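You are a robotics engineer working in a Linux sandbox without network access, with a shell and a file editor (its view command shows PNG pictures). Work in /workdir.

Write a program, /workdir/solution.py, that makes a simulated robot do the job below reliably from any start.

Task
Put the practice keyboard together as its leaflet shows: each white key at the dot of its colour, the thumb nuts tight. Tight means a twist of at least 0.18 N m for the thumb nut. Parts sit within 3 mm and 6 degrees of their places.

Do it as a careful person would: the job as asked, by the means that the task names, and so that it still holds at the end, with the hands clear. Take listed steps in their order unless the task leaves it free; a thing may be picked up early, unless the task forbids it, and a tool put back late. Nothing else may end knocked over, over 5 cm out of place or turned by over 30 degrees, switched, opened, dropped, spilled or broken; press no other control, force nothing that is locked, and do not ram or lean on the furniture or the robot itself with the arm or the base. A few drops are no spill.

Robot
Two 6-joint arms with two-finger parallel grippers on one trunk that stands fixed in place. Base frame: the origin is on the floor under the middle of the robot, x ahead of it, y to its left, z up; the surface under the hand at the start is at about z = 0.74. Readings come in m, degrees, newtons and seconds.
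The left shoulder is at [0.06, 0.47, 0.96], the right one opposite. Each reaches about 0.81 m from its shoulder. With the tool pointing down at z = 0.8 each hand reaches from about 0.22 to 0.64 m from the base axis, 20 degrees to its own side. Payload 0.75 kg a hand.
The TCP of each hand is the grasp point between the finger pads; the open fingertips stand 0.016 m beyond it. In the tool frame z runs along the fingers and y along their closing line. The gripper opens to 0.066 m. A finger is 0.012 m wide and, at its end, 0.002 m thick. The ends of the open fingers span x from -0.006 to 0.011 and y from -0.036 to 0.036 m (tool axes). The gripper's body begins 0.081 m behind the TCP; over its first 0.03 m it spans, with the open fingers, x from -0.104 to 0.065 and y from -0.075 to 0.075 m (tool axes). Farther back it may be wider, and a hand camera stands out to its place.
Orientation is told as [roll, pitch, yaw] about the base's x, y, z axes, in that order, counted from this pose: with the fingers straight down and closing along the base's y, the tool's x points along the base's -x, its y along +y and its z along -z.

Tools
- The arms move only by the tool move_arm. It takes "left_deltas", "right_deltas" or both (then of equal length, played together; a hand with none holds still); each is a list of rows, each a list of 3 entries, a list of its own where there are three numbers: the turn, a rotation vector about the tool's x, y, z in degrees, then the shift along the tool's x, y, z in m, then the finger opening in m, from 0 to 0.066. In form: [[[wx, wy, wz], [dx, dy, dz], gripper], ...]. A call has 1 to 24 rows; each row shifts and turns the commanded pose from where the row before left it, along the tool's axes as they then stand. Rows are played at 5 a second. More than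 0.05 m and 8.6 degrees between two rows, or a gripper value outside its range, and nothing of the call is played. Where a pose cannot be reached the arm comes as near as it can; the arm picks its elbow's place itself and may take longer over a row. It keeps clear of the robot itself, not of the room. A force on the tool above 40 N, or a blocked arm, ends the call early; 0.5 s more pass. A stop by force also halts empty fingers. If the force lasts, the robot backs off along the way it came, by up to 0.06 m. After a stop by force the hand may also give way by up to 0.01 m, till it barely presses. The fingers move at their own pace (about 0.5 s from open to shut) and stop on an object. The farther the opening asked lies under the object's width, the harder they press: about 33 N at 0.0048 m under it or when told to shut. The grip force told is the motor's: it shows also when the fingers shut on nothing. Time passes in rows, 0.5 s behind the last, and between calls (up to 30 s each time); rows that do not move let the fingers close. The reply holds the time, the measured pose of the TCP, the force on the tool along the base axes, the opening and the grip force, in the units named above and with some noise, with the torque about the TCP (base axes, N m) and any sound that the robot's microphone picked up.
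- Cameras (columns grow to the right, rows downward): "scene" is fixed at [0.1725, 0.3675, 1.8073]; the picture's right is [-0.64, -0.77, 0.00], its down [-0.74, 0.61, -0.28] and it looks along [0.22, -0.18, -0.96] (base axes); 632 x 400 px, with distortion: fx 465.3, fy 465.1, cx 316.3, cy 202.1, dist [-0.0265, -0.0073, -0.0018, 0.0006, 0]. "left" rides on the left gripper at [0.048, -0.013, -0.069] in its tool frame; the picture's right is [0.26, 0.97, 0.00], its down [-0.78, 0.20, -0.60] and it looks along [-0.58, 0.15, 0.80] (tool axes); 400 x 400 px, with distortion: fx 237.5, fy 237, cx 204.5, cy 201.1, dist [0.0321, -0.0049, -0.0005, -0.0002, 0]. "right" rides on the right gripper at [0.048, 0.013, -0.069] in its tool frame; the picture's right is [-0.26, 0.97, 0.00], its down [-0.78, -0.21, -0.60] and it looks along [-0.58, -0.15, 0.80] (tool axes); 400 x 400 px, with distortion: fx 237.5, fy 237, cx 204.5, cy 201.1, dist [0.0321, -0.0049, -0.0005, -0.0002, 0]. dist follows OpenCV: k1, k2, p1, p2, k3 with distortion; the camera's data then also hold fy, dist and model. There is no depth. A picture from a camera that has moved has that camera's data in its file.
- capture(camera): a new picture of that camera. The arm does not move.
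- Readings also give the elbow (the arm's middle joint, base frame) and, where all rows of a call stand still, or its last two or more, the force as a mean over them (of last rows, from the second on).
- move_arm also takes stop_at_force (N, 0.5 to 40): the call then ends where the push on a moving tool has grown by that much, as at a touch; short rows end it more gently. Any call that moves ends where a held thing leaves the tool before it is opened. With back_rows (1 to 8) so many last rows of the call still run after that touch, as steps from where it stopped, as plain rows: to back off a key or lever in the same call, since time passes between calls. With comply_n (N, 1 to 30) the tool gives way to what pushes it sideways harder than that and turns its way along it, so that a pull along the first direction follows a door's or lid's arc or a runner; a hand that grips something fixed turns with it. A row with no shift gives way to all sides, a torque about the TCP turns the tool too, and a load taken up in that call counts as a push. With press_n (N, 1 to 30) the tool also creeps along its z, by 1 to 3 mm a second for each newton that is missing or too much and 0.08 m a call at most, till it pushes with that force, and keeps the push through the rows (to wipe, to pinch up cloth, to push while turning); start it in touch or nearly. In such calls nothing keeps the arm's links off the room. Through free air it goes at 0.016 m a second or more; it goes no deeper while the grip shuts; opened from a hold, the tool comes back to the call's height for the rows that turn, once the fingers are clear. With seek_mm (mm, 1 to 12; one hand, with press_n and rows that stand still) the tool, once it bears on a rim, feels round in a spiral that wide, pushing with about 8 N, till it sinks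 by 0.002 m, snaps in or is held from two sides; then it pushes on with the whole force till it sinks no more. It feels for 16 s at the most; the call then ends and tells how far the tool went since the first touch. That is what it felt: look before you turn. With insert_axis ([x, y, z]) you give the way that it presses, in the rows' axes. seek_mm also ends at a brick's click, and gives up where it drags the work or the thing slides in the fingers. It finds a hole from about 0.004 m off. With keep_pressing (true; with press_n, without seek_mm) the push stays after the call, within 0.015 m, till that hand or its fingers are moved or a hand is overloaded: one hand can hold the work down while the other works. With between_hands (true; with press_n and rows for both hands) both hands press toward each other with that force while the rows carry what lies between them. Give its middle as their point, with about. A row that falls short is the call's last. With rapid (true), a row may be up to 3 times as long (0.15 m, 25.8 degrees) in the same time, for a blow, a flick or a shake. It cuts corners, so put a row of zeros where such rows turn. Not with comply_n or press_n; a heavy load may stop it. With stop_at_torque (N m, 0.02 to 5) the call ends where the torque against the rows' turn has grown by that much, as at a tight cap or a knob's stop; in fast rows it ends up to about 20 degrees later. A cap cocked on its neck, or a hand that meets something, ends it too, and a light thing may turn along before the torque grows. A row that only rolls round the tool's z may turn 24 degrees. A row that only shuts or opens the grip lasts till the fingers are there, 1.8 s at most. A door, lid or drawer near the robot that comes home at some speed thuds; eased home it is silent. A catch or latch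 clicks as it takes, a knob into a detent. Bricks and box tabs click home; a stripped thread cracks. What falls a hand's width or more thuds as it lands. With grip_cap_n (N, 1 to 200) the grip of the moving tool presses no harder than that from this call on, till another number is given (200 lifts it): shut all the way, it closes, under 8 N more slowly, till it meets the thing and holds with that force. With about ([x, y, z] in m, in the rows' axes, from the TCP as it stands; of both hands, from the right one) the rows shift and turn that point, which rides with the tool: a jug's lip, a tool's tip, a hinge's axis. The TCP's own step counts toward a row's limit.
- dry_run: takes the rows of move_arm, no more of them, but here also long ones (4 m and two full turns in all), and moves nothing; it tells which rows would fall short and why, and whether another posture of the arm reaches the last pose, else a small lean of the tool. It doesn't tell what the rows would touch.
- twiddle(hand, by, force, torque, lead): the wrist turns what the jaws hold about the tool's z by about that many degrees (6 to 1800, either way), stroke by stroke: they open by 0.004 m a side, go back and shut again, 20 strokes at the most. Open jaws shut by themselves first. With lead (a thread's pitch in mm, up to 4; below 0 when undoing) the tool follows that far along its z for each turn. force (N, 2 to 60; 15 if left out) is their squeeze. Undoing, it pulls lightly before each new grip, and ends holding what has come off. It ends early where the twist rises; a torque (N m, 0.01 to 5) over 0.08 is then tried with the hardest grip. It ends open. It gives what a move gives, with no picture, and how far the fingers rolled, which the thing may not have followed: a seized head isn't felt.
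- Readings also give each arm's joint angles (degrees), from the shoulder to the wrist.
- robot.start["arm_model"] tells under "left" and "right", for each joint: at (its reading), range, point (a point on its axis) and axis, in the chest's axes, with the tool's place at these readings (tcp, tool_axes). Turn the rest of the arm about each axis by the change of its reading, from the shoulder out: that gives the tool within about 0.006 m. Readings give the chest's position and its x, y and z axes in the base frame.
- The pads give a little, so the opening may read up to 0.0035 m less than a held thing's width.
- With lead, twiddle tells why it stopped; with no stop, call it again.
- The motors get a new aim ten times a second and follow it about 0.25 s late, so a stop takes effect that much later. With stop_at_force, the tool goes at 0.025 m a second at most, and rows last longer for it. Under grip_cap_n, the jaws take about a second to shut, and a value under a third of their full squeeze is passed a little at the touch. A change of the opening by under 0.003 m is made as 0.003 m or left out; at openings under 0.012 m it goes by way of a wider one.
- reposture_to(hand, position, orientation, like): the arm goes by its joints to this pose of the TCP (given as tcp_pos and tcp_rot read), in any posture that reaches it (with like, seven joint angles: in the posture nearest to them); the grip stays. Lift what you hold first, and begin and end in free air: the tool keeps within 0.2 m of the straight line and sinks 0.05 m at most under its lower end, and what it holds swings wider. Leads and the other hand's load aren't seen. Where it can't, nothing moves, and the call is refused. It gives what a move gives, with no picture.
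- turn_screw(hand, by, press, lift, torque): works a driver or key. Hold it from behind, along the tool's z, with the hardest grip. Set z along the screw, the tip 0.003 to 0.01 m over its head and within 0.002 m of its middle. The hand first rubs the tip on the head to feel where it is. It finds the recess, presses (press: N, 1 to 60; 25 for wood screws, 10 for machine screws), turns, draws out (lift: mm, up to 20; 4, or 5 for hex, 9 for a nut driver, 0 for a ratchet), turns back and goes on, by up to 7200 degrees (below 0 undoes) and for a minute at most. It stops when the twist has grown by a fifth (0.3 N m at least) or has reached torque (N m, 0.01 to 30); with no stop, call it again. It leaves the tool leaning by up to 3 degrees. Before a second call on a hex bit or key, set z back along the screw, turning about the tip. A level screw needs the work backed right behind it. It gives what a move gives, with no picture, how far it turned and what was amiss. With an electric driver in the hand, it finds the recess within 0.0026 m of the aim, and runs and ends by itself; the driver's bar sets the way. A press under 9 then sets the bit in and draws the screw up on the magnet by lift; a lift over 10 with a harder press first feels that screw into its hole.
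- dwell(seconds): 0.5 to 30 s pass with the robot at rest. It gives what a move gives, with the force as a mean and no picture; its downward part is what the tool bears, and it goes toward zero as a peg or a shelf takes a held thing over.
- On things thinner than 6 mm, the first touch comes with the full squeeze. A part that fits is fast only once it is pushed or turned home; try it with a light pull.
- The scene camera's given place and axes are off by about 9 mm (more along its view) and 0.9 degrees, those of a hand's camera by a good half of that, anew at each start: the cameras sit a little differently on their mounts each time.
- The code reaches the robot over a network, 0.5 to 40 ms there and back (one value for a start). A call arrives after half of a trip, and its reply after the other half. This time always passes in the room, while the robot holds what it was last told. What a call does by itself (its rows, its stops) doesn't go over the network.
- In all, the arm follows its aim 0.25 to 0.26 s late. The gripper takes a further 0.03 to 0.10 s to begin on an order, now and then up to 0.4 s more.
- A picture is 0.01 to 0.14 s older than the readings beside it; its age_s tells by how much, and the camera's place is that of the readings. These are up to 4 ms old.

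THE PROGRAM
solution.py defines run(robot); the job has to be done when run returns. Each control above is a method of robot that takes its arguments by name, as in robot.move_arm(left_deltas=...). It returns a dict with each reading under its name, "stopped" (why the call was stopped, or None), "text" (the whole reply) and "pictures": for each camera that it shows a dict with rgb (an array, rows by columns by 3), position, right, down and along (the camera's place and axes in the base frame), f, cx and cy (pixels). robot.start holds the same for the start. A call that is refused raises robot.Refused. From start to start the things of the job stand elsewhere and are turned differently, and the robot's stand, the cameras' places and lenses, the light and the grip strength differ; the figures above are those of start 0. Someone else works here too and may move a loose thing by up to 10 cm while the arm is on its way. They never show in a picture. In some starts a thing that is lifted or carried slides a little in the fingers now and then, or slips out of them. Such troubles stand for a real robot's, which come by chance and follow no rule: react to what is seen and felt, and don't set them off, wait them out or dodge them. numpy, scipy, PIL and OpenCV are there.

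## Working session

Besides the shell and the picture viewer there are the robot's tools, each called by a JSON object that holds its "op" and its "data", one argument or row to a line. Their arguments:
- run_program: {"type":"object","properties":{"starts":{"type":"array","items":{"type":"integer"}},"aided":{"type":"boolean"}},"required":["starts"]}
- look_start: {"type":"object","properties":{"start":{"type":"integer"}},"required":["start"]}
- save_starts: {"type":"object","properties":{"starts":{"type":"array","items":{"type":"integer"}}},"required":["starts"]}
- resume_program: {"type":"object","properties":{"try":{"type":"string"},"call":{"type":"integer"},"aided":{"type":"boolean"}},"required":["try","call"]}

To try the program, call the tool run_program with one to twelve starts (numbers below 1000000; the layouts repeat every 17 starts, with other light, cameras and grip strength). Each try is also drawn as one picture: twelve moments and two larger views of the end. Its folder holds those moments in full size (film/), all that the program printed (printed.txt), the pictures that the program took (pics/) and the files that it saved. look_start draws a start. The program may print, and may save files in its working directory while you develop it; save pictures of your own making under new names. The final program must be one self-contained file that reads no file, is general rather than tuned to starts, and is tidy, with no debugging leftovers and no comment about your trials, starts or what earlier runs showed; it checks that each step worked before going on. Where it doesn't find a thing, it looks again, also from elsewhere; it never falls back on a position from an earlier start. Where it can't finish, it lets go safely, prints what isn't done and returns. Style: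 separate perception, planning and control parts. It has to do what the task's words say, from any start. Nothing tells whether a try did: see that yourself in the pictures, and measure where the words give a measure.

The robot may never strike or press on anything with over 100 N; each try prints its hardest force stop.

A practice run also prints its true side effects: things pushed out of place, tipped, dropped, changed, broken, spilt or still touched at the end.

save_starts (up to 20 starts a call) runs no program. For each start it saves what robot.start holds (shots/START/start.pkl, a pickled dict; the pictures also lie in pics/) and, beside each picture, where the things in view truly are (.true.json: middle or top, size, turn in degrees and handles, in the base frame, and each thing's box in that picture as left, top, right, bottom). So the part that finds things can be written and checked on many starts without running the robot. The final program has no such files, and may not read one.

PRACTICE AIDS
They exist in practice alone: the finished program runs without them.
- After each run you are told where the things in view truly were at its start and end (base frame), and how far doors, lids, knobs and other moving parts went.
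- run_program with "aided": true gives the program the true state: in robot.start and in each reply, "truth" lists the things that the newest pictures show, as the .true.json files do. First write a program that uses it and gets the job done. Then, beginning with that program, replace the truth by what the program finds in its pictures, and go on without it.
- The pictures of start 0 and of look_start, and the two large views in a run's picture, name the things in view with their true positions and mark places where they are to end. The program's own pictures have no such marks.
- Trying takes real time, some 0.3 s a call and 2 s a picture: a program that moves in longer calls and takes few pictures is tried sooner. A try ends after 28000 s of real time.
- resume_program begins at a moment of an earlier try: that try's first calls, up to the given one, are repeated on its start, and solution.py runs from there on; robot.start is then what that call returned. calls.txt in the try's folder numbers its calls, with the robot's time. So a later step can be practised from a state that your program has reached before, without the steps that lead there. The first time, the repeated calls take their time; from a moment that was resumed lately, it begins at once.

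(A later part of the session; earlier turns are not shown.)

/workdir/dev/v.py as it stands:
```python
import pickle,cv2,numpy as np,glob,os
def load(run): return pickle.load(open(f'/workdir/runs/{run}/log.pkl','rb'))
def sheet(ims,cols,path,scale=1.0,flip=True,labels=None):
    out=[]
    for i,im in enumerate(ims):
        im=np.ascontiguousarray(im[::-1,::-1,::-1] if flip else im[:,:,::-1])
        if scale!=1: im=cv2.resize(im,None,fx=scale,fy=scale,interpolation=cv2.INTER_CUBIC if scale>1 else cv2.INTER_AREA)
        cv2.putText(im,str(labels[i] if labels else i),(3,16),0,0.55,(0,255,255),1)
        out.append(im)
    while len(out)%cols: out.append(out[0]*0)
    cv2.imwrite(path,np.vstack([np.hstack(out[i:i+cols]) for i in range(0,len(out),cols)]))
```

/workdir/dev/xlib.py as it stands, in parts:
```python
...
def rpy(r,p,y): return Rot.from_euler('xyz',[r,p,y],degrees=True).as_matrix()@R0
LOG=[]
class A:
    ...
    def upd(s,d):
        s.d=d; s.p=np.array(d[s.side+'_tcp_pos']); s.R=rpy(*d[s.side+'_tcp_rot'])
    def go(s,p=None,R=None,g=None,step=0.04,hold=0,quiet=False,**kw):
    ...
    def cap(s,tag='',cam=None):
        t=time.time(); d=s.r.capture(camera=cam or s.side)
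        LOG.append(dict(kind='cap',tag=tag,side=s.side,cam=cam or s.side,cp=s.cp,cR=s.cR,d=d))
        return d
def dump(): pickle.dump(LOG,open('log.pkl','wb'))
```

View /workdir/pics/a.png

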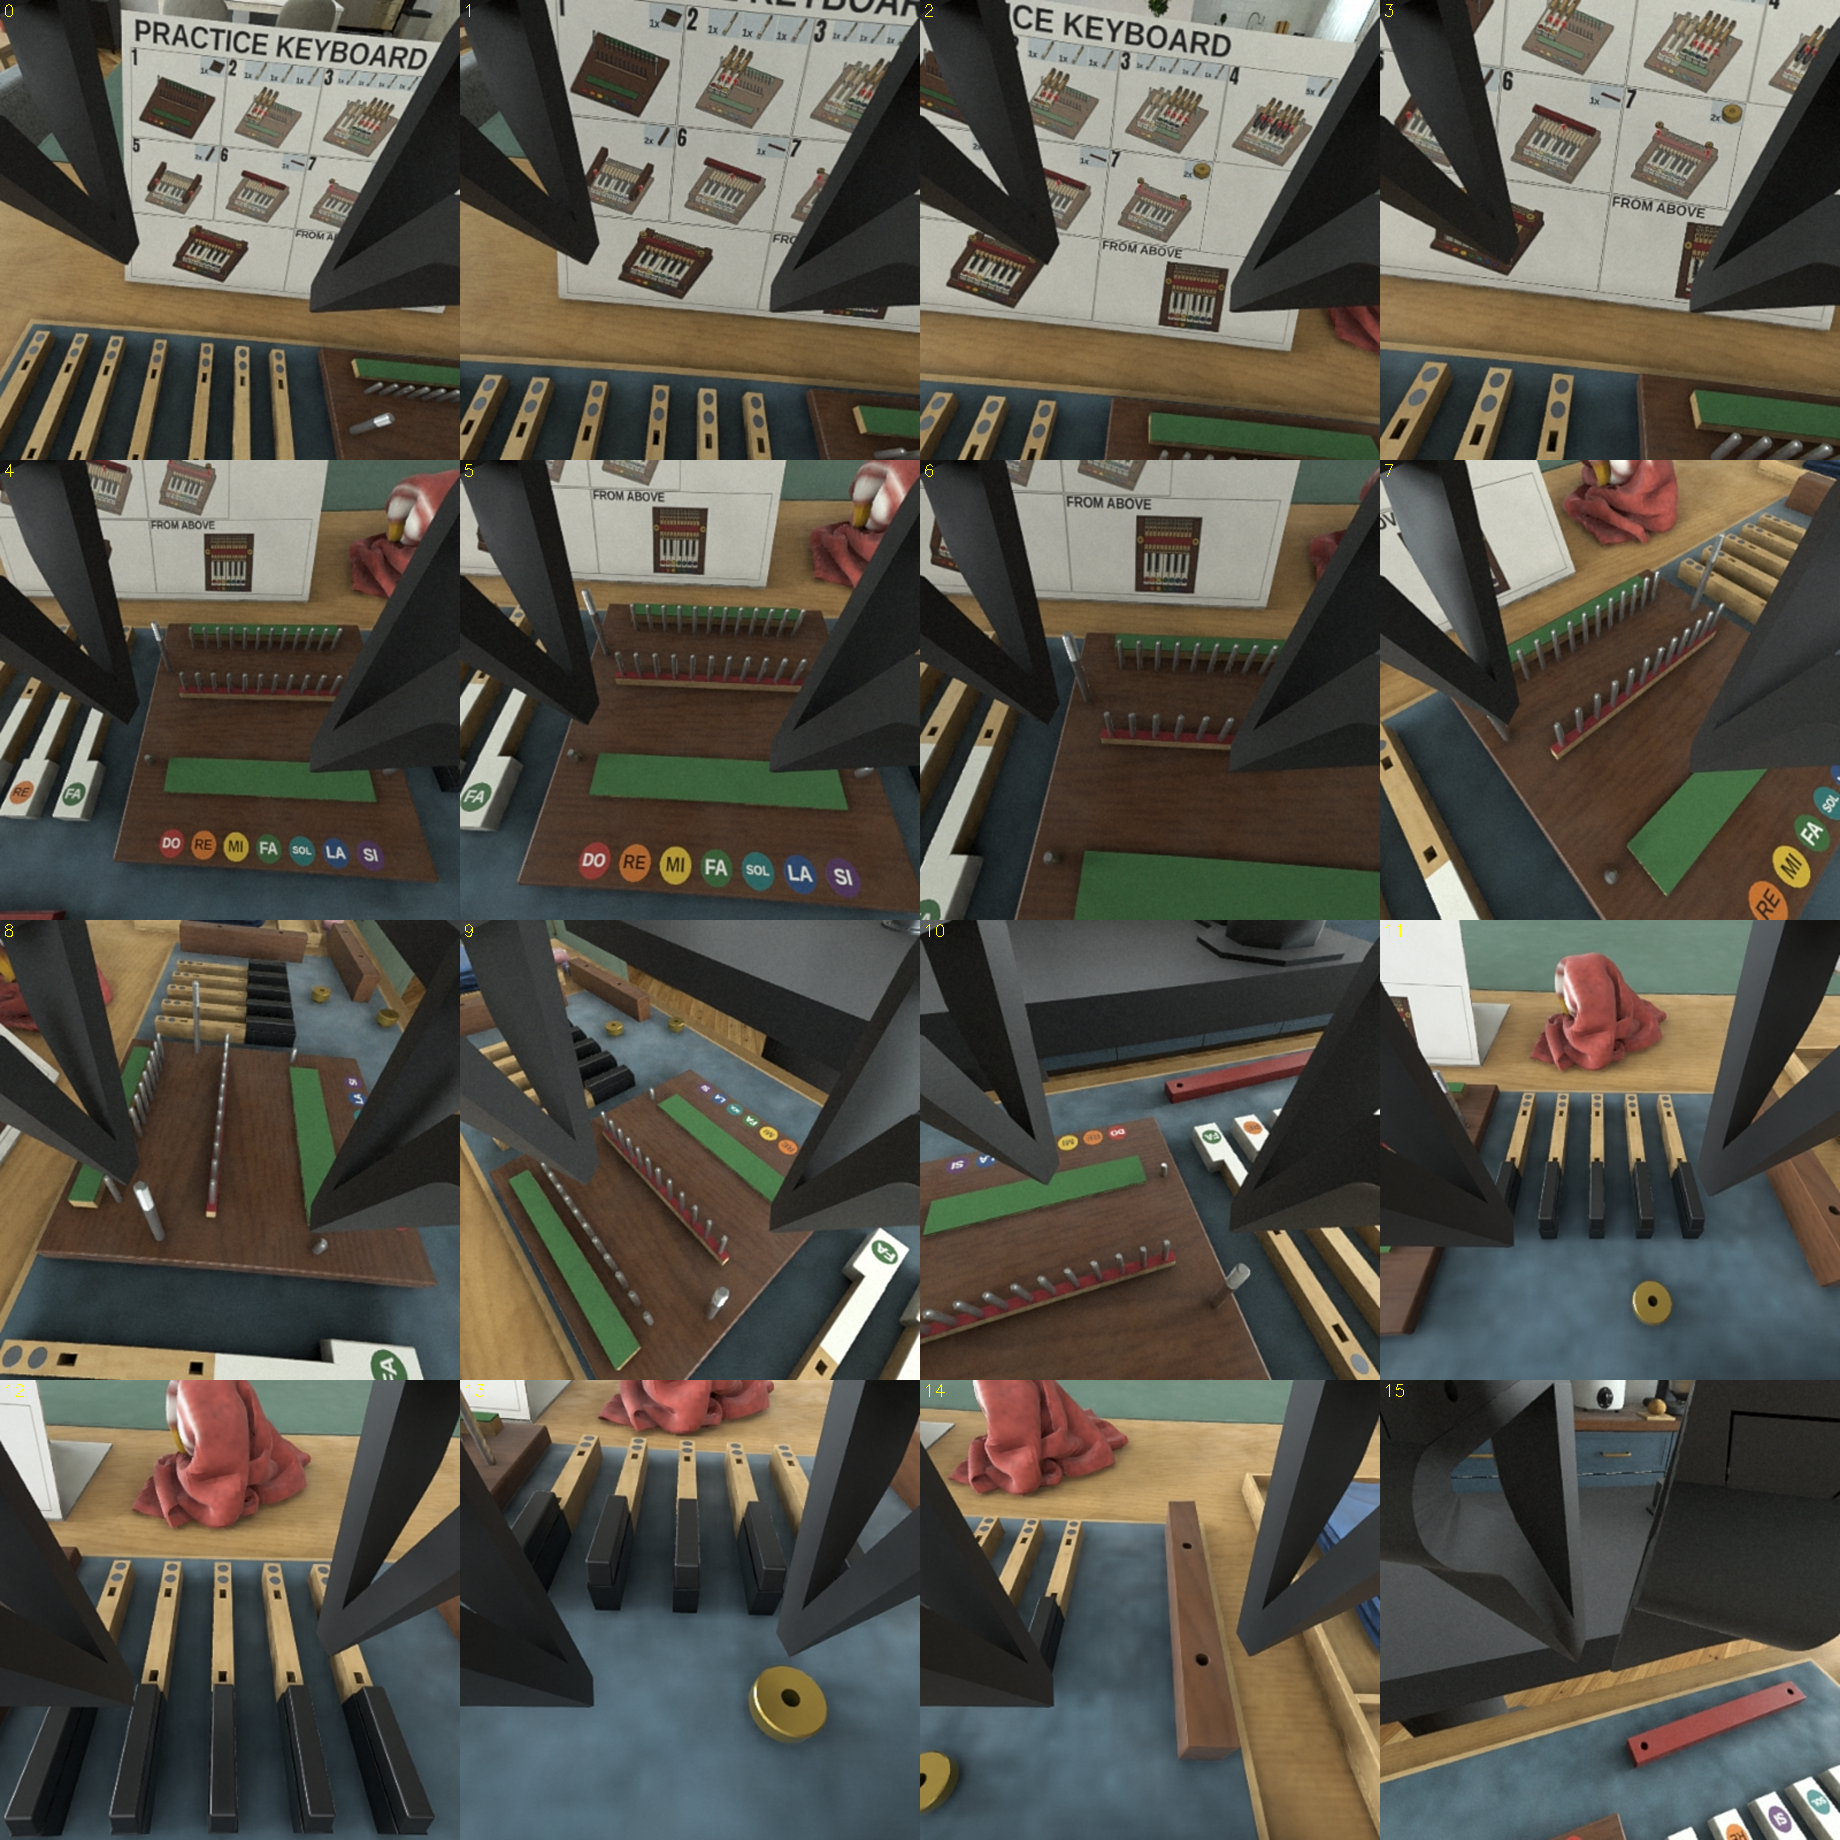

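```bash
cd /workdir && cat > dev/kin0.py <<'E'
import numpy as np
from scipy.spatial.transform import Rotation as Rot
def rx(a): c,s=np.cos(a),np.sin(a); return np.array([[1,0,0],[0,c,-s],[0,s,c]])
def ry(a): c,s=np.cos(a),np.sin(a); return np.array([[c,0,s],[0,1,0],[-s,0,c]])
def rz(a): c,s=np.cos(a),np.sin(a); return np.array([[c,-s,0],[s,c,0],[0,0,1]])
def pose(R=np.eye(3),p=(0,0,0)):
    T=np.eye(4);T[:3,:3]=R;T[:3,3]=p;return T
def inv(T): return pose(T[:3,:3].T,-T[:3,:3].T@T[:3,3])
SG={'left':np.array([-1,1,1,-1,1,-1.]),'right':np.ones(6)}
SH={'left':np.array([0.06,0.47,0.96]),'right':np.array([0.06,-0.47,0.96])}
UA=np.array([0.05955,0,0.3]);FA=0.3;HL=0.1997
RT=np.array([[0,0,1.],[0,1,0],[-1,0,0]])
def joints(d,side): return np.radians(np.delete(d[side+'_joint angles'],2))*SG[side]
def fk(q,side):
    R=rz(q[0])@ry(q[1]); p=SH[side]+R@UA
    R=R@ry(q[2]-np.pi/2); p=p+R[:,0]*FA
    R=R@rx(q[3])@ry(q[4])@rx(q[5])
    return pose(R@RT,p+R[:,0]*HL)
def ik(T,side):
    w=T[:3,3]-T[:3,2]*HL-SH[side]
    q0=np.arctan2(w[1],w[0]); r=np.hypot(w[0],w[1]); D=np.linalg.norm(w); U=np.linalg.norm(UA); a0=np.arctan2(UA[0],UA[2])
    if D>=U+FA: return None
    A=np.arccos((U*U+D*D-FA*FA)/(2*U*D)); B=np.arccos((FA*FA+D*D-U*U)/(2*FA*D)); e=np.arctan2(w[2],r)
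    q1=np.pi/2-e-A-a0; q2=(B-e)-q1+np.pi/2
    M=(rz(q0)@ry(B-e)).T@T[:3,:3]@RT.T
    q4=np.arccos(np.clip(M[0,0],-1,1)); q3=np.arctan2(M[1,0],-M[2,0]); q5=np.arctan2(M[0,1],M[0,2])
    return np.array([q0,q1,q2,q3,q4,q5])
E
python3 -c "
import sys; sys.path.insert(0,'dev')
from v import *; from kin0 import *; from xlib import rpy
np.set_printoptions(precision=2,suppress=True,linewidth=200)
L=load('003_start5')
for side in ('left','right'):
  E=[]
  for e in L:
    if e['kind']=='move' and e['side']==side:
        d=e['d'];q=joints(d,side);T=fk(q,side);Tm=pose(rpy(*d[side+'_tcp_rot']),d[side+'_tcp_pos'])
        E.append(np.r_[(T[:3,3]-Tm[:3,3])*1e3,Rot.from_matrix(T[:3,:3]@Tm[:3,:3].T).as_rotvec(degrees=True),np.degrees(ik(Tm,side)-q)])
  E=np.array(E);print(E.mean(0),E.std(0))
last=None
for e in L:
    if e['kind']=='move': last=e['d']
    elif e['cam']!='scene' and e['tag'] in('bed','right'):
        side=e['cam'];p=e['d']['pictures'][side];C=pose(np.c_[p['right'],p['down'],p['along']],p['position'])
        Tm=pose(rpy(*last[side+'_tcp_rot']),last[side+'_tcp_pos']);X=inv(Tm)@C
        print(X[:3,3]*1e3,Rot.from_matrix(X[:3,:3]).as_euler('ZXZ',degrees=True),p['age_s'])
"

```

```text
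[ 0.05 -0.08  0.05 -0.03 -0.03 -0.03 -0.    0.02 -0.02  0.02  0.04 -0.04] [0.26 0.27 0.32 0.05 0.07 0.05 0.03 0.05 0.06 0.05 0.07 0.05]
[-0.18 -0.15 -0.09 -0.02  0.06  0.03  0.01 -0.   -0.02 -0.04 -0.04  0.06] [0.21 0.26 0.1  0.03 0.05 0.03 0.03 0.04 0.07 0.04 0.07 0.05]
[ 48.7  -12.77 -69.84] [-104.82   36.7   179.96] 0.02
[ 48.49 -12.72 -69.72] [-104.93   36.69 -179.92] 0.036
[ 48.5  -12.6  -70.21] [-104.74   36.69  179.94] 0.018
[ 48.25 -13.28 -70.13] [-104.95   36.66 -179.81] 0.03
[ 47.8  -13.64 -70.04] [-105.01   36.65 -179.79] 0.042
[ 46.93 -13.55 -69.99] [-104.91   36.56 -179.91] 0.044
[ 46.85 -12.44 -69.98] [-104.81   36.5   179.92] 0.02
[ 47.23 -12.44 -70.1 ] [-104.68   36.56  179.83] 0.037
[ 47.14 -12.17 -69.99] [-104.69   36.57  179.85] 0.019
[ 47.11 -12.28 -69.87] [-104.73   36.6   179.9 ] 0.032
[ 47.25 -12.34 -70.19] [-104.73   36.59  179.95] 0.047
[ 48.09  12.26 -69.58] [ -75.28   36.72 -179.9 ] 0.02
[ 48.21  12.37 -69.51] [ -75.2    36.75 -179.94] 0.034
[ 48.28  12.43 -70.07] [-75.12  36.69 179.99] 0.039
[ 48.1   11.81 -69.66] [ -75.24   36.71 -179.93] 0.042
```

```bash
cd /workdir
cat > dev/x2.py <<'E'
def jgo(a,p,r,g=None,**kw):
    T=pose(rpy(*r),p); q1=ik(T,a.side)
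    if q1 is None or abs(q1[5])>3.0 or q1[4]>2.15: print('skip',p,r,q1); return False
    q0=ik(pose(a.cR,a.cp),a.side)
    if g is not None: a.g=g
    n=1
    while True:
        Ts=[fk(q0+(q1-q0)*i/n,a.side) for i in range(n+1)]
        D=[inv(Ts[i])@Ts[i+1] for i in range(n)]
        rows=[[Rot.from_matrix(x[:3,:3]).as_rotvec(degrees=True).tolist(),x[:3,3].tolist(),a.g] for x in D]
        if max(np.linalg.norm(x[0]) for x in rows)<8.4 and max(np.linalg.norm(x[1]) for x in rows)<0.04: break
        n+=1
    for i in range(0,n,24): d=a.r.move_arm(**{a.side+'_deltas':rows[i:i+24]})
    a.cp=T[:3,3].copy();a.cR=T[:3,:3].copy();a.upd(d)
    LOG.append(dict(kind='move',side=a.side,cp=a.cp,cR=a.cR,d={k:v for k,v in d.items() if k!='pictures'}))
    print(a.side,p,r,np.round(np.degrees(joints(d,a.side)-q1),2),d['stopped'])
    return True
def run(robot):
    L=A(robot,'left'); R=A(robot,'right')
    jgo(R,[0.3,-0.3,1.05],(0,0,0))
    views=[([0.33,0.12,0.98],(0,10,-15)),([0.35,0.12,0.93],(0,0,-15)),([0.36,0.11,0.87],(0,10,-15)),([0.33,0.13,0.82],(0,0,-15)),([0.34,0.06,0.82],(0,0,-15)),([0.40,0.17,0.83],(0,0,-15)),([0.45,0.15,0.85],(0,0,-15)),([0.45,0.07,0.86],(0,-5,-15)),([0.48,0.15,0.87],(0,15,-15)),([0.42,0.13,0.95],(0,25,-15)),([0.42,0.17,0.88],(0,0,-60)),([0.45,0.2,0.88],(0,0,-105)),([0.43,0.22,0.87],(-20,0,-105)),([0.49,0.16,0.9],(0,0,-150)),([0.5,0.12,0.9],(0,-15,-190)),([0.5,0.1,0.88],(0,-30,-195)),([0.4,0.1,0.88],(0,-30,-195)),([0.4,0.15,0.9],(0,0,-90)),([0.4,0.08,0.9],(0,0,30)),([0.42,0.06,0.88],(0,0,75)),([0.36,0.1,0.9],(-25,0,-15)),([0.36,0.14,0.9],(20,0,-15)),([0.28,0.25,0.92],(0,0,-50)),([0.3,0.35,0.95],(0,0,-75)),([0.55,0.3,0.95],(0,0,-130)),([0.26,0.05,0.9],(0,0,0))]
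    for p,r in views:
        if jgo(L,p,r): L.cap('bed')
    for p,r in [([0.38,0.3,0.88],(0,10,-15)),([0.38,0.29,0.81],(0,0,-15)),([0.46,0.29,0.81],(0,0,-15)),([0.51,0.3,0.81],(0,10,-15)),([0.38,0.38,0.81],(0,10,-15)),([0.38,0.47,0.81],(0,10,-15)),([0.46,0.44,0.82],(0,20,-15)),([0.44,0.42,0.87],(0,0,-105)),([0.44,0.5,0.83],(0,0,-105)),([0.44,0.3,0.86],(0,0,75)),([0.3,0.35,0.87],(0,0,-80)),([0.3,0.3,0.84],(0,0,-150))]:
        if jgo(L,p,r): L.cap('white')
    jgo(L,[0.4,0.3,0.95],(0,0,-15))
    jgo(L,[0.58,0.27,0.92],(0,-20,-15))
    for g in (0.066,0.045,0.035,0.025,0.012,0.0):
        L.go(g=g,hold=2); L.cap('fing')
    jgo(L,[0.37,0.12,0.9],(0,0,-15),g=0.066)
    jgo(L,[0.37,0.12,0.85],(0,0,-15))
    q=ik(pose(L.cR,L.cp),'left')
    for j in range(6):
        for sg,n in ((1,6),(-1,12),(1,6)):
            for i in range(n):
                q[j]+=np.radians(0.35*sg); T=fk(q,'left'); d=L.go(T[:3,3],T[:3,:3],quiet=True); LOG[-1]['tag']='j%d'%j
                if i%3==2: L.cap('j%d'%j)
    jgo(L,[0.37,0.12,0.9],(0,0,-15))
    for i in range(4):
        L.go(hold=10); LOG[-1]['tag']='creep'
    jgo(L,[0.3,0.45,1.05],(0,0,0))
    L.cap('scene','scene')
    for p,r in [([0.33,-0.02,0.92],(0,0,60)),([0.33,0.0,0.87],(10,0,45)),([0.42,-0.02,0.88],(5,0,105)),([0.42,0.05,0.9],(25,0,105)),([0.36,0.05,0.9],(20,-10,15)),([0.3,-0.1,0.95],(0,0,70)),([0.5,-0.1,0.92],(0,0,120))]:
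        if jgo(R,p,r): R.cap('bed')
    for p,r in [([0.42,-0.13,0.86],(0,10,15)),([0.47,-0.13,0.82],(0,10,15)),([0.45,-0.2,0.83],(0,0,105)),([0.45,-0.07,0.87],(0,0,-75)),([0.33,-0.13,0.82],(0,0,15)),([0.3,-0.16,0.80],(0,-10,15)),([0.30,-0.15,0.80],(30,0,105)),([0.4,-0.3,0.87],(0,15,15)),([0.44,-0.29,0.85],(0,0,-75)),([0.3,-0.27,0.88],(0,0,-100))]:
        if jgo(R,p,r): R.cap('right')
    jgo(R,[0.4,-0.3,0.95],(0,0,0))
    jgo(R,[0.66,-0.3,0.93],(0,-20,15))
    for g in (0.066,0.045,0.035,0.025,0.012,0.0):
        R.go(g=g,hold=2); R.cap('fing')
    dump()
E
cat dev/xlib.py dev/kin0.py dev/x2.py > solution.py; (for i in $(seq 1 6); do sleep 60; ps aux --sort=-%cpu | head -5 | cut -c1-200; done > /tmp/ps.txt 2>&1 &) 
```

```text
(no output)
```

{"op": "run_program", "data": {
  "starts": [5,22,39],
  "aided": true
}}

```text
start 5: the program ran to its end; ended at 252 s after 334 calls; force stops 0; side effects: none; picture: runs/004_start5/film.png
truly, at the start (base frame, m): key bed middle [0.43, 0.1, 0.791], turned -90.0 degrees; do key middle [0.44, 0.427, 0.758], turned -90.0 degrees; re key middle [0.44, 0.298, 0.758], turned -90.0 degrees; mi key middle [0.44, 0.513, 0.758], turned -90.0 degrees; fa key middle [0.44, 0.255, 0.758], turned -90.0 degrees; sol key middle [0.44, 0.384, 0.758], turned -90.0 degrees; la key middle [0.44, 0.47, 0.758], turned -90.0 degrees; si key middle [0.44, 0.341, 0.758], turned -90.0 degrees; sharp key middle [0.453, -0.052, 0.763], turned -90.0 degrees; sharp key middle [0.453, -0.091, 0.763], turned -90.0 degrees; sharp key middle [0.453, -0.13, 0.763], turned -90.0 degrees; sharp key middle [0.453, -0.169, 0.763], turned -90.0 degrees; sharp key middle [0.453, -0.208, 0.763], turned -90.0 degrees; cheek block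 middle [0.265, -0.279, 0.767], turned 2.0 degrees; cheek block middle [0.44, -0.309, 0.767], turned -90.0 degrees; key stop rail middle [0.262, 0.352, 0.757], turned 93.0 degrees
truly, at the end (base frame, m): key bed middle [0.43, 0.1, 0.791], turned -90.0 degrees; do key middle [0.44, 0.427, 0.758], turned -90.0 degrees; re key middle [0.44, 0.298, 0.758], turned -90.0 degrees; mi key middle [0.44, 0.513, 0.758], turned -90.0 degrees; fa key middle [0.44, 0.255, 0.758], turned -90.0 degrees; sol key middle [0.44, 0.384, 0.758], turned -90.0 degrees; la key middle [0.44, 0.47, 0.758], turned -90.0 degrees; si key middle [0.44, 0.341, 0.758], turned -90.0 degrees; sharp key middle [0.453, -0.052, 0.763], turned -90.0 degrees; sharp key middle [0.453, -0.208, 0.763], turned -90.0 degrees; cheek block middle [0.265, -0.279, 0.767], turned 2.0 degrees; cheek block middle [0.44, -0.309, 0.767], turned -90.0 degrees; key stop rail middle [0.262, 0.352, 0.757], turned 93.0 degrees; thumb nut middle [0.242, -0.118, 0.756], turned -57.0 degrees; red t-shirt middle [0.713, -0.131, 0.772], its own corners (two of the hem, then the upper outer ends) [[0.634, -0.135, 0.741], [0.706, -0.127, 0.741], [0.762, -0.229, 0.741], [0.658, -0.054, 0.741]], the middle of its top edge [0.797, -0.153, 0.745], 21% lying open; folded blue t-shirt middle [0.509, -0.525, 0.777], turned -89.0 degrees
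0.066 None [] 193.3 1.24
left cmd [370. 120. 900.] err [ -0.9   1.6 -11.8] [ 0.9  1.  -0. ] F [1.7, -3.5, -3.2] w 0.066 None [] 196.0 1.4
left cmd [370. 120. 900.] err [ -0.5   1.5 -11.2] [ 0.8  0.9 -0. ] F [1.8, -2.9, -2.4] w 0.066 None [] 198.7 1.38
left [0.3, 0.45, 1.05] (0, 0, 0) [ 1.06  0.85  0.16 -0.9  -0.71  1.36] None
right [0.33, -0.02, 0.92] (0, 0, 60) [-0.24 -0.58  0.43  0.1   0.66  0.06] None
right [0.33, 0.0, 0.87] (10, 0, 45) [ 0.07 -0.56 -0.81 -0.43  0.73 -0.33] None
right [0.42, -0.02, 0.88] (5, 0, 105) [ 0.06  0.61 -1.63  0.27  0.85  0.4 ] None
skip [0.42, 0.05, 0.9] (25, 0, 105) None
right [0.36, 0.05, 0.9] (20, -10, 15) [-0.19  2.21 -0.62 -0.39  0.37 -0.34] None
right [0.3, -0.1, 0.95] (0, 0, 70) [ 0.07  1.67 -0.41  0.   -0.66  0.47] None
right [0.5, -0.1, 0.92] (0, 0, 120) [ 0.14 -0.65  0.78  0.2  -0.13  0.14] None
right [0.42, -0.13, 0.86] (0, 10, 15) [-0.27  2.28 -1.    0.19  0.53 -0.42] None
right [0.47, -0.13, 0.82] (0, 10, 15) [-0.1  -0.26  0.4   0.56 -0.26 -0.08] None
right [0.45, -0.2, 0.83] (0, 0, 105) [ 0.1   1.85 -0.81  0.6   0.66  0.3 ] None
right [0.45, -0.07, 0.87] (0, 0, -75) [-0.33 -0.27  0.08  0.3  -0.01 -0.53] None
right [0.33, -0.13, 0.82] (0, 0, 15) [-0.05  1.9  -0.97  0.1   0.57  0.55] None
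right [0.3, -0.16, 0.8] (0, -10, 15) [-0.35  1.77 -1.    0.5   0.43 -0.5 ] None
right [0.3, -0.15, 0.8] (30, 0, 105) [ 0.21 -0.57  0.2  -0.23 -0.24  0.31] None
right [0.4, -0.3, 0.87] (0, 15, 15) [ 0.11  1.66 -0.36  0.68  0.31 -1.03] None
right [0.44, -0.29, 0.85] (0, 0, -75) [-0.15  1.42 -0.32  0.8   0.2  -0.55] None
right [0.3, -0.27, 0.88] (0, 0, -100) [-0.31  1.14 -0.6   0.4   0.16 -0.51] None
right [0.4, -0.3, 0.95] (0, 0, 0) [ 0.13 -0.64  0.52  0.5  -0.18  0.13] None
right [0.66, -0.3, 0.93] (0, -20, 15) [0.08 0.07 0.03 0.64 0.69 0.21] None
right cmd [ 660. -300.  930.] err [-1.7  2.4 -0.6] [ 0.5  0.7 -0.1] F [-14.3, -3.0, -1.6] w 0.066 None [] 246.0 0.52
right cmd [ 660. -300.  930.] err [-0.5  2.1 -0.4] [ 0.7  0.4 -0.1] F [2.2, 1.6, 2.8] w 0.0451 None [] 247.3 0.65
right cmd [ 660. -300.  930.] err [-0.6  2.  -0.5] [ 0.7  0.4 -0.1] F [-10.6, -2.8, -2.4] w 0.035 None [] 248.6 0.63
right cmd [ 660. -300.  930.] err [-0.5  2.  -0.5] [ 0.7  0.4 -0.1] F [-11.3, -3.6, -2.0] w 0.025 None [] 249.9 0.62
right cmd [ 660. -300.  930.] err [-0.5  1.9 -0.5] [ 0.8  0.4 -0.1] F [-10.8, -2.4, -1.9] w 0.012 None [] 251.3 0.63
right cmd [ 660. -300.  930.] err [-0.5  1.9 -0.5] [ 0.7  0.5 -0.1] F [-11.0, -2.6, -1.4] w 0.0 None [] 252.4 0.51

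start 22: the program ran to its end; ended at 261 s after 334 calls; force stops 0; side effects: none; picture: runs/004_start22/film.png
truly, at the start (base frame, m): key bed middle [0.43, 0.1, 0.791], turned -90.0 degrees; do key middle [0.44, 0.427, 0.758], turned -90.0 degrees; re key middle [0.44, 0.298, 0.758], turned -90.0 degrees; mi key middle [0.44, 0.513, 0.758], turned -90.0 degrees; fa key middle [0.44, 0.255, 0.758], turned -90.0 degrees; sol key middle [0.44, 0.384, 0.758], turned -90.0 degrees; la key middle [0.44, 0.47, 0.758], turned -90.0 degrees; si key middle [0.44, 0.341, 0.758], turned -90.0 degrees; sharp key middle [0.453, -0.052, 0.763], turned -90.0 degrees; sharp key middle [0.453, -0.091, 0.763], turned -90.0 degrees; sharp key middle [0.453, -0.13, 0.763], turned -90.0 degrees; sharp key middle [0.453, -0.169, 0.763], turned -90.0 degrees; sharp key middle [0.453, -0.208, 0.763], turned -90.0 degrees; cheek block middle [0.265, -0.279, 0.767], turned 2.0 degrees; cheek block middle [0.44, -0.309, 0.767], turned -90.0 degrees; key stop rail middle [0.262, 0.352, 0.757], turned 93.0 degrees
truly, at the end (base frame, m): key bed middle [0.43, 0.1, 0.791], turned -90.0 degrees; do key middle [0.44, 0.427, 0.758], turned -90.0 degrees; re key middle [0.44, 0.298, 0.758], turned -90.0 degrees; mi key middle [0.44, 0.513, 0.758], turned -90.0 degrees; fa key middle [0.44, 0.255, 0.758], turned -90.0 degrees; sol key middle [0.44, 0.384, 0.758], turned -90.0 degrees; la key middle [0.44, 0.47, 0.758], turned -90.0 degrees; si key middle [0.44, 0.341, 0.758], turned -90.0 degrees; sharp key middle [0.453, -0.052, 0.763], turned -90.0 degrees; sharp key middle [0.453, -0.091, 0.763], turned -90.0 degrees; sharp key middle [0.453, -0.13,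 0.763], turned -90.0 degrees; sharp key middle [0.453, -0.169, 0.763], turned -90.0 degrees; sharp key middle [0.453, -0.208, 0.763], turned -90.0 degrees; cheek block middle [0.265, -0.279, 0.767], turned 2.0 degrees; cheek block middle [0.44, -0.309, 0.767], turned -90.0 degrees; key stop rail middle [0.262, 0.352, 0.757], turned 93.0 degrees
 0.066 None [] 200.9 1.26
left cmd [370. 120. 900.] err [ -2.2   2.4 -11.5] [1.1 1.  0.1] F [1.9, -1.9, -2.7] w 0.066 None [] 203.7 1.29
left cmd [370. 120. 900.] err [ -1.9   2.2 -10.8] [1.  1.  0.1] F [1.8, -2.2, -2.6] w 0.066 None [] 206.4 1.32
left [0.3, 0.45, 1.05] (0, 0, 0) [ 0.56  0.65  0.16 -0.7  -0.51  1.06] None
right [0.33, -0.02, 0.92] (0, 0, 60) [-0.44 -0.68  0.83  0.2   0.16  0.16] None
right [0.33, 0.0, 0.87] (10, 0, 45) [ 0.07 -0.56 -0.41 -0.23  0.33 -0.53] None
right [0.42, -0.02, 0.88] (5, 0, 105) [ 0.06 -0.19 -0.33  0.47  0.35  0.3 ] None
skip [0.42, 0.05, 0.9] (25, 0, 105) None
right [0.36, 0.05, 0.9] (20, -10, 15) [-0.09  2.21 -0.92 -0.29  0.47 -0.64] None
right [0.3, -0.1, 0.95] (0, 0, 70) [ 0.07  1.57 -0.61  0.2  -0.36 -0.03] None
right [0.5, -0.1, 0.92] (0, 0, 120) [ 0.04 -0.15 -0.32  0.3   0.27  0.34] None
right [0.42, -0.13, 0.86] (0, 10, 15) [-0.27  2.18 -0.9   0.19  0.53 -0.52] None
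right [0.47, -0.13, 0.82] (0, 10, 15) [ 0.2  -0.66  0.6   0.56 -0.16  0.02] None
right [0.45, -0.2, 0.83] (0, 0, 105) [ 0.3   1.95 -0.81  0.4   0.46  0.3 ] None
right [0.45, -0.07, 0.87] (0, 0, -75) [-0.23 -0.27 -0.02  0.4  -0.21 -0.53] None
right [0.33, -0.13, 0.82] (0, 0, 15) [-0.05  1.7  -0.67  0.2   0.17  0.45] None
right [0.3, -0.16, 0.8] (0, -10, 15) [-0.45  1.37 -0.9   0.7   0.63 -0.9 ] None
right [0.3, -0.15, 0.8] (30, 0, 105) [ 0.21 -0.57  0.3  -0.13 -0.34  0.01] None
right [0.4, -0.3, 0.87] (0, 15, 15) [ 0.01  1.46 -0.26  0.78  0.01 -0.93] None
right [0.44, -0.29, 0.85] (0, 0, -75) [-0.15  1.52 -0.72  1.    0.5  -1.05] None
right [0.3, -0.27, 0.88] (0, 0, -100) [-0.61  1.34 -0.5   0.6  -0.24 -1.11] None
right [0.4, -0.3, 0.95] (0, 0, 0) [ 0.13 -0.54  0.52  0.6  -0.28 -0.07] None
right [0.66, -0.3, 0.93] (0, -20, 15) [-0.02 -0.43  1.23  1.04 -0.11 -0.09] None
right cmd [ 660. -300.  930.] err [-3.1  1.9 -2.5] [ 0.9  0.7 -0. ] F [-12.1, -2.7, -0.9] w 0.066 None [] 254.4 0.53
right cmd [ 660. -300.  930.] err [-2.4  1.5 -2.3] [0.7 0.5 0. ] F [-13.1, -4.5, -2.4] w 0.0451 None [] 255.8 0.74
right cmd [ 660. -300.  930.] err [-2.2  1.6 -2.2] [0.7 0.5 0. ] F [-13.0, -3.1, -2.1] w 0.035 None [] 257.1 0.63
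right cmd [ 660. -300.  930.] err [-2.1  1.7 -2.1] [ 0.8  0.5 -0.1] F [-12.2, -3.3, -1.6] w 0.025 None [] 258.7 0.73
right cmd [ 660. -300.  930.] err [-2.   1.8 -2.1] [ 0.8  0.5 -0.1] F [-10.5, -2.9, -0.7] w 0.012 None [] 260.1 0.63
right cmd [ 660. -300.  930.] err [-1.6  1.3 -2.1] [ 0.8  0.3 -0.1] F [-11.0, -2.8, -0.9] w 0.0 None [] 261.4 0.65

start 39: the program ran to its end; ended at 261 s after 334 calls; force stops 0; side effects: none; picture: runs/004_start39/film.png
truly, at the start (base frame, m): key bed middle [0.43, 0.1, 0.791], turned -90.0 degrees; do key middle [0.44, 0.427, 0.758], turned -90.0 degrees; re key middle [0.44, 0.298, 0.758], turned -90.0 degrees; mi key middle [0.44, 0.513, 0.758], turned -90.0 degrees; fa key middle [0.44, 0.255, 0.758], turned -90.0 degrees; sol key middle [0.44, 0.384, 0.758], turned -90.0 degrees; la key middle [0.44, 0.47, 0.758], turned -90.0 degrees; si key middle [0.44, 0.341, 0.758], turned -90.0 degrees; sharp key middle [0.453, -0.052, 0.763], turned -90.0 degrees; sharp key middle [0.453, -0.091, 0.763], turned -90.0 degrees; sharp key middle [0.453, -0.13, 0.763], turned -90.0 degrees; sharp key middle [0.453, -0.169, 0.763], turned -90.0 degrees; sharp key middle [0.453, -0.208, 0.763], turned -90.0 degrees; cheek block middle [0.265, -0.279, 0.767], turned 2.0 degrees; cheek block middle [0.44, -0.309, 0.767], turned -90.0 degrees; key stop rail middle [0.262, 0.352, 0.757], turned 93.0 degrees
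truly, at the end (base frame, m): key bed middle [0.43, 0.1, 0.791], turned -90.0 degrees; do key middle [0.44, 0.427, 0.758], turned -90.0 degrees; re key middle [0.44, 0.298, 0.758], turned -90.0 degrees; mi key middle [0.44, 0.513, 0.758], turned -90.0 degrees; fa key middle [0.44, 0.255, 0.758], turned -90.0 degrees; sol key middle [0.44, 0.384, 0.758], turned -90.0 degrees; la key middle [0.44, 0.47, 0.758], turned -90.0 degrees; si key middle [0.44, 0.341, 0.758], turned -90.0 degrees; sharp key middle [0.453, -0.052, 0.763], turned -90.0 degrees; sharp key middle [0.453, -0.091, 0.763], turned -90.0 degrees; sharp key middle [0.453, -0.13, 0.763], turned -90.0 degrees; sharp key middle [0.453, -0.169, 0.763], turned -90.0 degrees; sharp key middle [0.453, -0.208, 0.763], turned -90.0 degrees; cheek block middle [0.265, -0.279, 0.767], turned 2.0 degrees; cheek block middle [0.44, -0.309, 0.767], turned -90.0 degrees; key stop rail middle [0.262, 0.352, 0.757], turned 93.0 degrees
.0657 None [] 200.8 1.23
left cmd [370. 120. 900.] err [ -1.4   1.3 -11.5] [1.  1.1 0.2] F [2.8, -2.3, -2.4] w 0.0657 None [] 203.6 1.29
left cmd [370. 120. 900.] err [ -1.1   1.2 -10.6] [0.9 1.  0.2] F [1.2, -1.8, -2.9] w 0.0657 None [] 206.3 1.26
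left [0.3, 0.45, 1.05] (0, 0, 0) [ 0.66  0.85 -0.04 -0.7  -0.61  1.16] None
right [0.33, -0.02, 0.92] (0, 0, 60) [-0.34 -0.88  0.53  0.3   0.56  0.16] None
right [0.33, 0.0, 0.87] (10, 0, 45) [ 0.17 -0.56 -0.71 -0.33  0.73 -0.23] None
right [0.42, -0.02, 0.88] (5, 0, 105) [ 0.06  1.61 -3.83  0.47  2.25  0.5 ] None
skip [0.42, 0.05, 0.9] (25, 0, 105) None
right [0.36, 0.05, 0.9] (20, -10, 15) [-0.09  2.11 -0.72 -0.19  0.57 -0.44] None
right [0.3, -0.1, 0.95] (0, 0, 70) [ 0.17  1.27 -0.21  0.1  -0.36  0.37] None
right [0.5, -0.1, 0.92] (0, 0, 120) [ 0.04 -0.35  0.08  0.3   0.07  0.24] None
right [0.42, -0.13, 0.86] (0, 10, 15) [-0.27  1.78 -0.4   0.29  0.23 -0.82] None
right [0.47, -0.13, 0.82] (0, 10, 15) [ 0.1  -0.76  0.7   0.66 -0.26 -0.08] None
right [0.45, -0.2, 0.83] (0, 0, 105) [ 0.2   1.85 -0.61  0.5   0.46  0.  ] None
right [0.45, -0.07, 0.87] (0, 0, -75) [-0.23 -0.47  0.38  0.4  -0.31 -0.43] None
right [0.33, -0.13, 0.82] (0, 0, 15) [-0.25  1.8  -0.97  0.3   0.67  0.15] None
right [0.3, -0.16, 0.8] (0, -10, 15) [-0.25  1.37 -0.8   0.8   0.53 -0.6 ] None
right [0.3, -0.15, 0.8] (30, 0, 105) [ 0.31 -0.67  0.4  -0.23 -0.44  0.31] None
right [0.4, -0.3, 0.87] (0, 15, 15) [ 0.21  1.46 -0.26  1.08  0.11 -0.93] None
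right [0.44, -0.29, 0.85] (0, 0, -75) [-0.15  1.32 -0.02  1.1   0.   -0.95] None
right [0.3, -0.27, 0.88] (0, 0, -100) [-0.41  0.84 -0.3   0.5  -0.04 -1.01] None
right [0.4, -0.3, 0.95] (0, 0, 0) [-0.07 -0.64  0.52  0.7  -0.18 -0.17] None
right [0.66, -0.3, 0.93] (0, -20, 15) [-0.02 -0.83  1.53  0.94  0.09  0.01] None
right cmd [ 660. -300.  930.] err [-3.9  1.1 -0.8] [0.7 0.7 0. ] F [-14.5, -3.7, -1.8] w 0.066 None [] 254.2 0.58
right cmd [ 660. -300.  930.] err [-2.5  1.6 -0.4] [ 0.7  0.6 -0.1] F [-16.5, -3.1, -1.9] w 0.0449 None [] 255.6 0.71
right cmd [ 660. -300.  930.] err [-2.3  1.6 -0.4] [ 0.7  0.6 -0.1] F [-9.4, -3.2, -1.1] w 0.035 None [] 256.9 0.67
right cmd [ 660. -300.  930.] err [-2.2  1.5 -0.5] [ 0.7  0.6 -0.1] F [-9.9, -3.2, 0.4] w 0.0251 None [] 258.3 0.62
right cmd [ 660. -300.  930.] err [-2.1  1.4 -0.7] [ 0.7  0.6 -0.1] F [-1.3, 0.0, 1.4] w 0.0119 None [] 259.7 0.65
right cmd [ 660. -300.  930.] err [-2.   1.4 -0.7] [ 0.8  0.6 -0.1] F [-12.1, -3.7, -2.2] w 0.0 None [] 261.1 0.63
```

```bash
cd /workdir; head -12 /tmp/ps.txt; for s in 5 22 39; do stat -c '%y %n' runs/004_start$s/solution.py runs/004_start$s/log.pkl runs/004_start$s/film.png; done; df -h /workdir | tail -1; du -sh runs/004_start5; python3 -c "
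import sys; sys.path.insert(0,'dev')
from v import *; from kin0 import *; from xlib import rpy
np.set_printoptions(precision=2,suppress=True,linewidth=200)
L=load('004_start5')
for j in range(6):
    es=[e for e in L if e['kind']=='move' and e.get('tag')=='j%d'%j]
    qc=np.degrees([ik(pose(e['cR'],e['cp']),'left') for e in es]); qm=np.degrees([joints(e['d'],'left') for e in es])
    if j==0: print('cmd',' '.join('%.1f'%x for x in qc[:,j]-qc[-1,j]))
    print(j,' '.join('%.1f'%x for x in qm[:,j]-qc[-1,j]), '| others',qm[0]-qc[0],qm[-1]-qc[-1])
"

```

```text
USER       PID %CPU %MEM    VSZ   RSS TTY      STAT START   TIME COMMAND
USER       PID %CPU %MEM    VSZ   RSS TTY      STAT START   TIME COMMAND
USER       PID %CPU %MEM    VSZ   RSS TTY      STAT START   TIME COMMAND
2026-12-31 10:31:25.652410553 +0000 runs/004_start5/solution.py
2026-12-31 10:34:14.400707864 +0000 runs/004_start5/log.pkl
1970-01-01 00:00:00.000000000 +0000 runs/004_start5/film.png
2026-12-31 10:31:25.577338577 +0000 runs/004_start22/solution.py
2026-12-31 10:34:27.168708330 +0000 runs/004_start22/log.pkl
1970-01-01 00:00:00.000000000 +0000 runs/004_start22/film.png
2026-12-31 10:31:25.574475908 +0000 runs/004_start39/solution.py
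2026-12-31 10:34:23.920708212 +0000 runs/004_start39/log.pkl
1970-01-01 00:00:00.000000000 +0000 runs/004_start39/film.png
/dev/vda        252G  1.7G   80G   3% /
85M	runs/004_start5
cmd 0.3 0.7 1.0 1.4 1.7 2.1 1.7 1.4 1.0 0.7 0.3 0.0 -0.4 -0.7 -1.1 -1.4 -1.8 -2.1 -1.8 -1.4 -1.1 -0.7 -0.4 0.0
0 0.1 0.6 1.0 1.4 1.8 2.0 2.0 1.8 1.2 1.0 0.5 0.3 -0.0 -0.4 -0.7 -1.2 -1.5 -1.8 -1.8 -1.5 -1.1 -0.8 -0.5 -0.1 | others [-0.28 -0.54 -0.44  0.1   0.38  0.07] [-0.13 -0.14  0.26 -0.1  -0.32  0.37]
1 -0.1 -0.0 0.5 0.7 1.1 1.3 1.3 1.3 1.3 1.3 1.3 1.3 1.2 0.9 0.7 0.3 -0.1 -0.3 -0.6 -0.6 -0.6 -0.6 -0.6 -0.5 | others [-0.13 -0.49  0.26 -0.2  -0.12  0.37] [ 0.07 -0.54  0.06 -0.1  -0.12  0.27]
2 0.4 0.4 0.5 1.1 1.2 1.8 1.8 1.6 1.6 1.2 0.9 0.2 -0.3 -0.3 -0.7 -0.8 -1.3 -1.4 -1.5 -1.5 -1.1 -0.9 -0.7 -0.2 | others [ 0.07 -0.54  0.01 -0.2  -0.32  0.27] [ 0.07 -0.24 -0.24 -0.3  -0.02  0.27]
3 -0.1 0.1 0.8 1.0 1.0 1.7 1.7 1.4 1.1 0.8 0.3 -0.0 -0.3 -0.6 -1.0 -1.4 -1.7 -2.1 -2.1 -2.1 -1.4 -1.4 -0.7 -0.7 | others [ 0.07 -0.24 -0.24 -0.45 -0.02  0.27] [ 0.07 -0.04 -0.14 -0.7  -0.02  0.57]
4 0.1 0.1 0.7 0.9 1.4 1.7 1.8 1.6 1.5 1.3 1.0 0.7 -0.1 -0.5 -0.8 -1.0 -1.2 -1.4 -1.7 -1.3 -1.2 -0.7 -0.7 -0.3 | others [ 0.07 -0.04 -0.14 -0.5  -0.27  0.57] [ 0.07  0.06 -0.04 -0.3  -0.32  0.27]
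5 0.6 0.9 1.1 1.4 1.7 1.9 2.1 1.8 1.7 1.3 0.9 0.5 0.1 -0.3 -0.6 -0.6 -1.1 -1.5 -1.5 -1.2 -0.8 -0.5 -0.2 0.2 | others [ 0.07  0.06 -0.04 -0.3  -0.32  0.22] [ 0.07  0.06  0.06 -0.2  -0.12  0.17]
```

```bash
cd /workdir
python3 -c "
import sys; sys.path.insert(0,'dev')
from v import *
L=load('004_start5')
C=[e for e in L if e['kind']=='cap']
print([(i,e['tag']) for i,e in enumerate(C) if i==0 or C[i-1]['tag']!=e['tag']])
idx=[6,12,15,28,33,34,101,102,105]
sheet([C[i]['d']['pictures'][C[i]['cam']]['rgb'] for i in idx],3,'pics/a.png',1.6,labels=idx)
"

```

```text
[(0, 'bed'), (24, 'white'), (36, 'fing'), (42, 'j0'), (50, 'j1'), (58, 'j2'), (66, 'j3'), (74, 'j4'), (82, 'j5'), (90, 'scene'), (91, 'bed'), (97, 'right'), (107, 'fing')]
```

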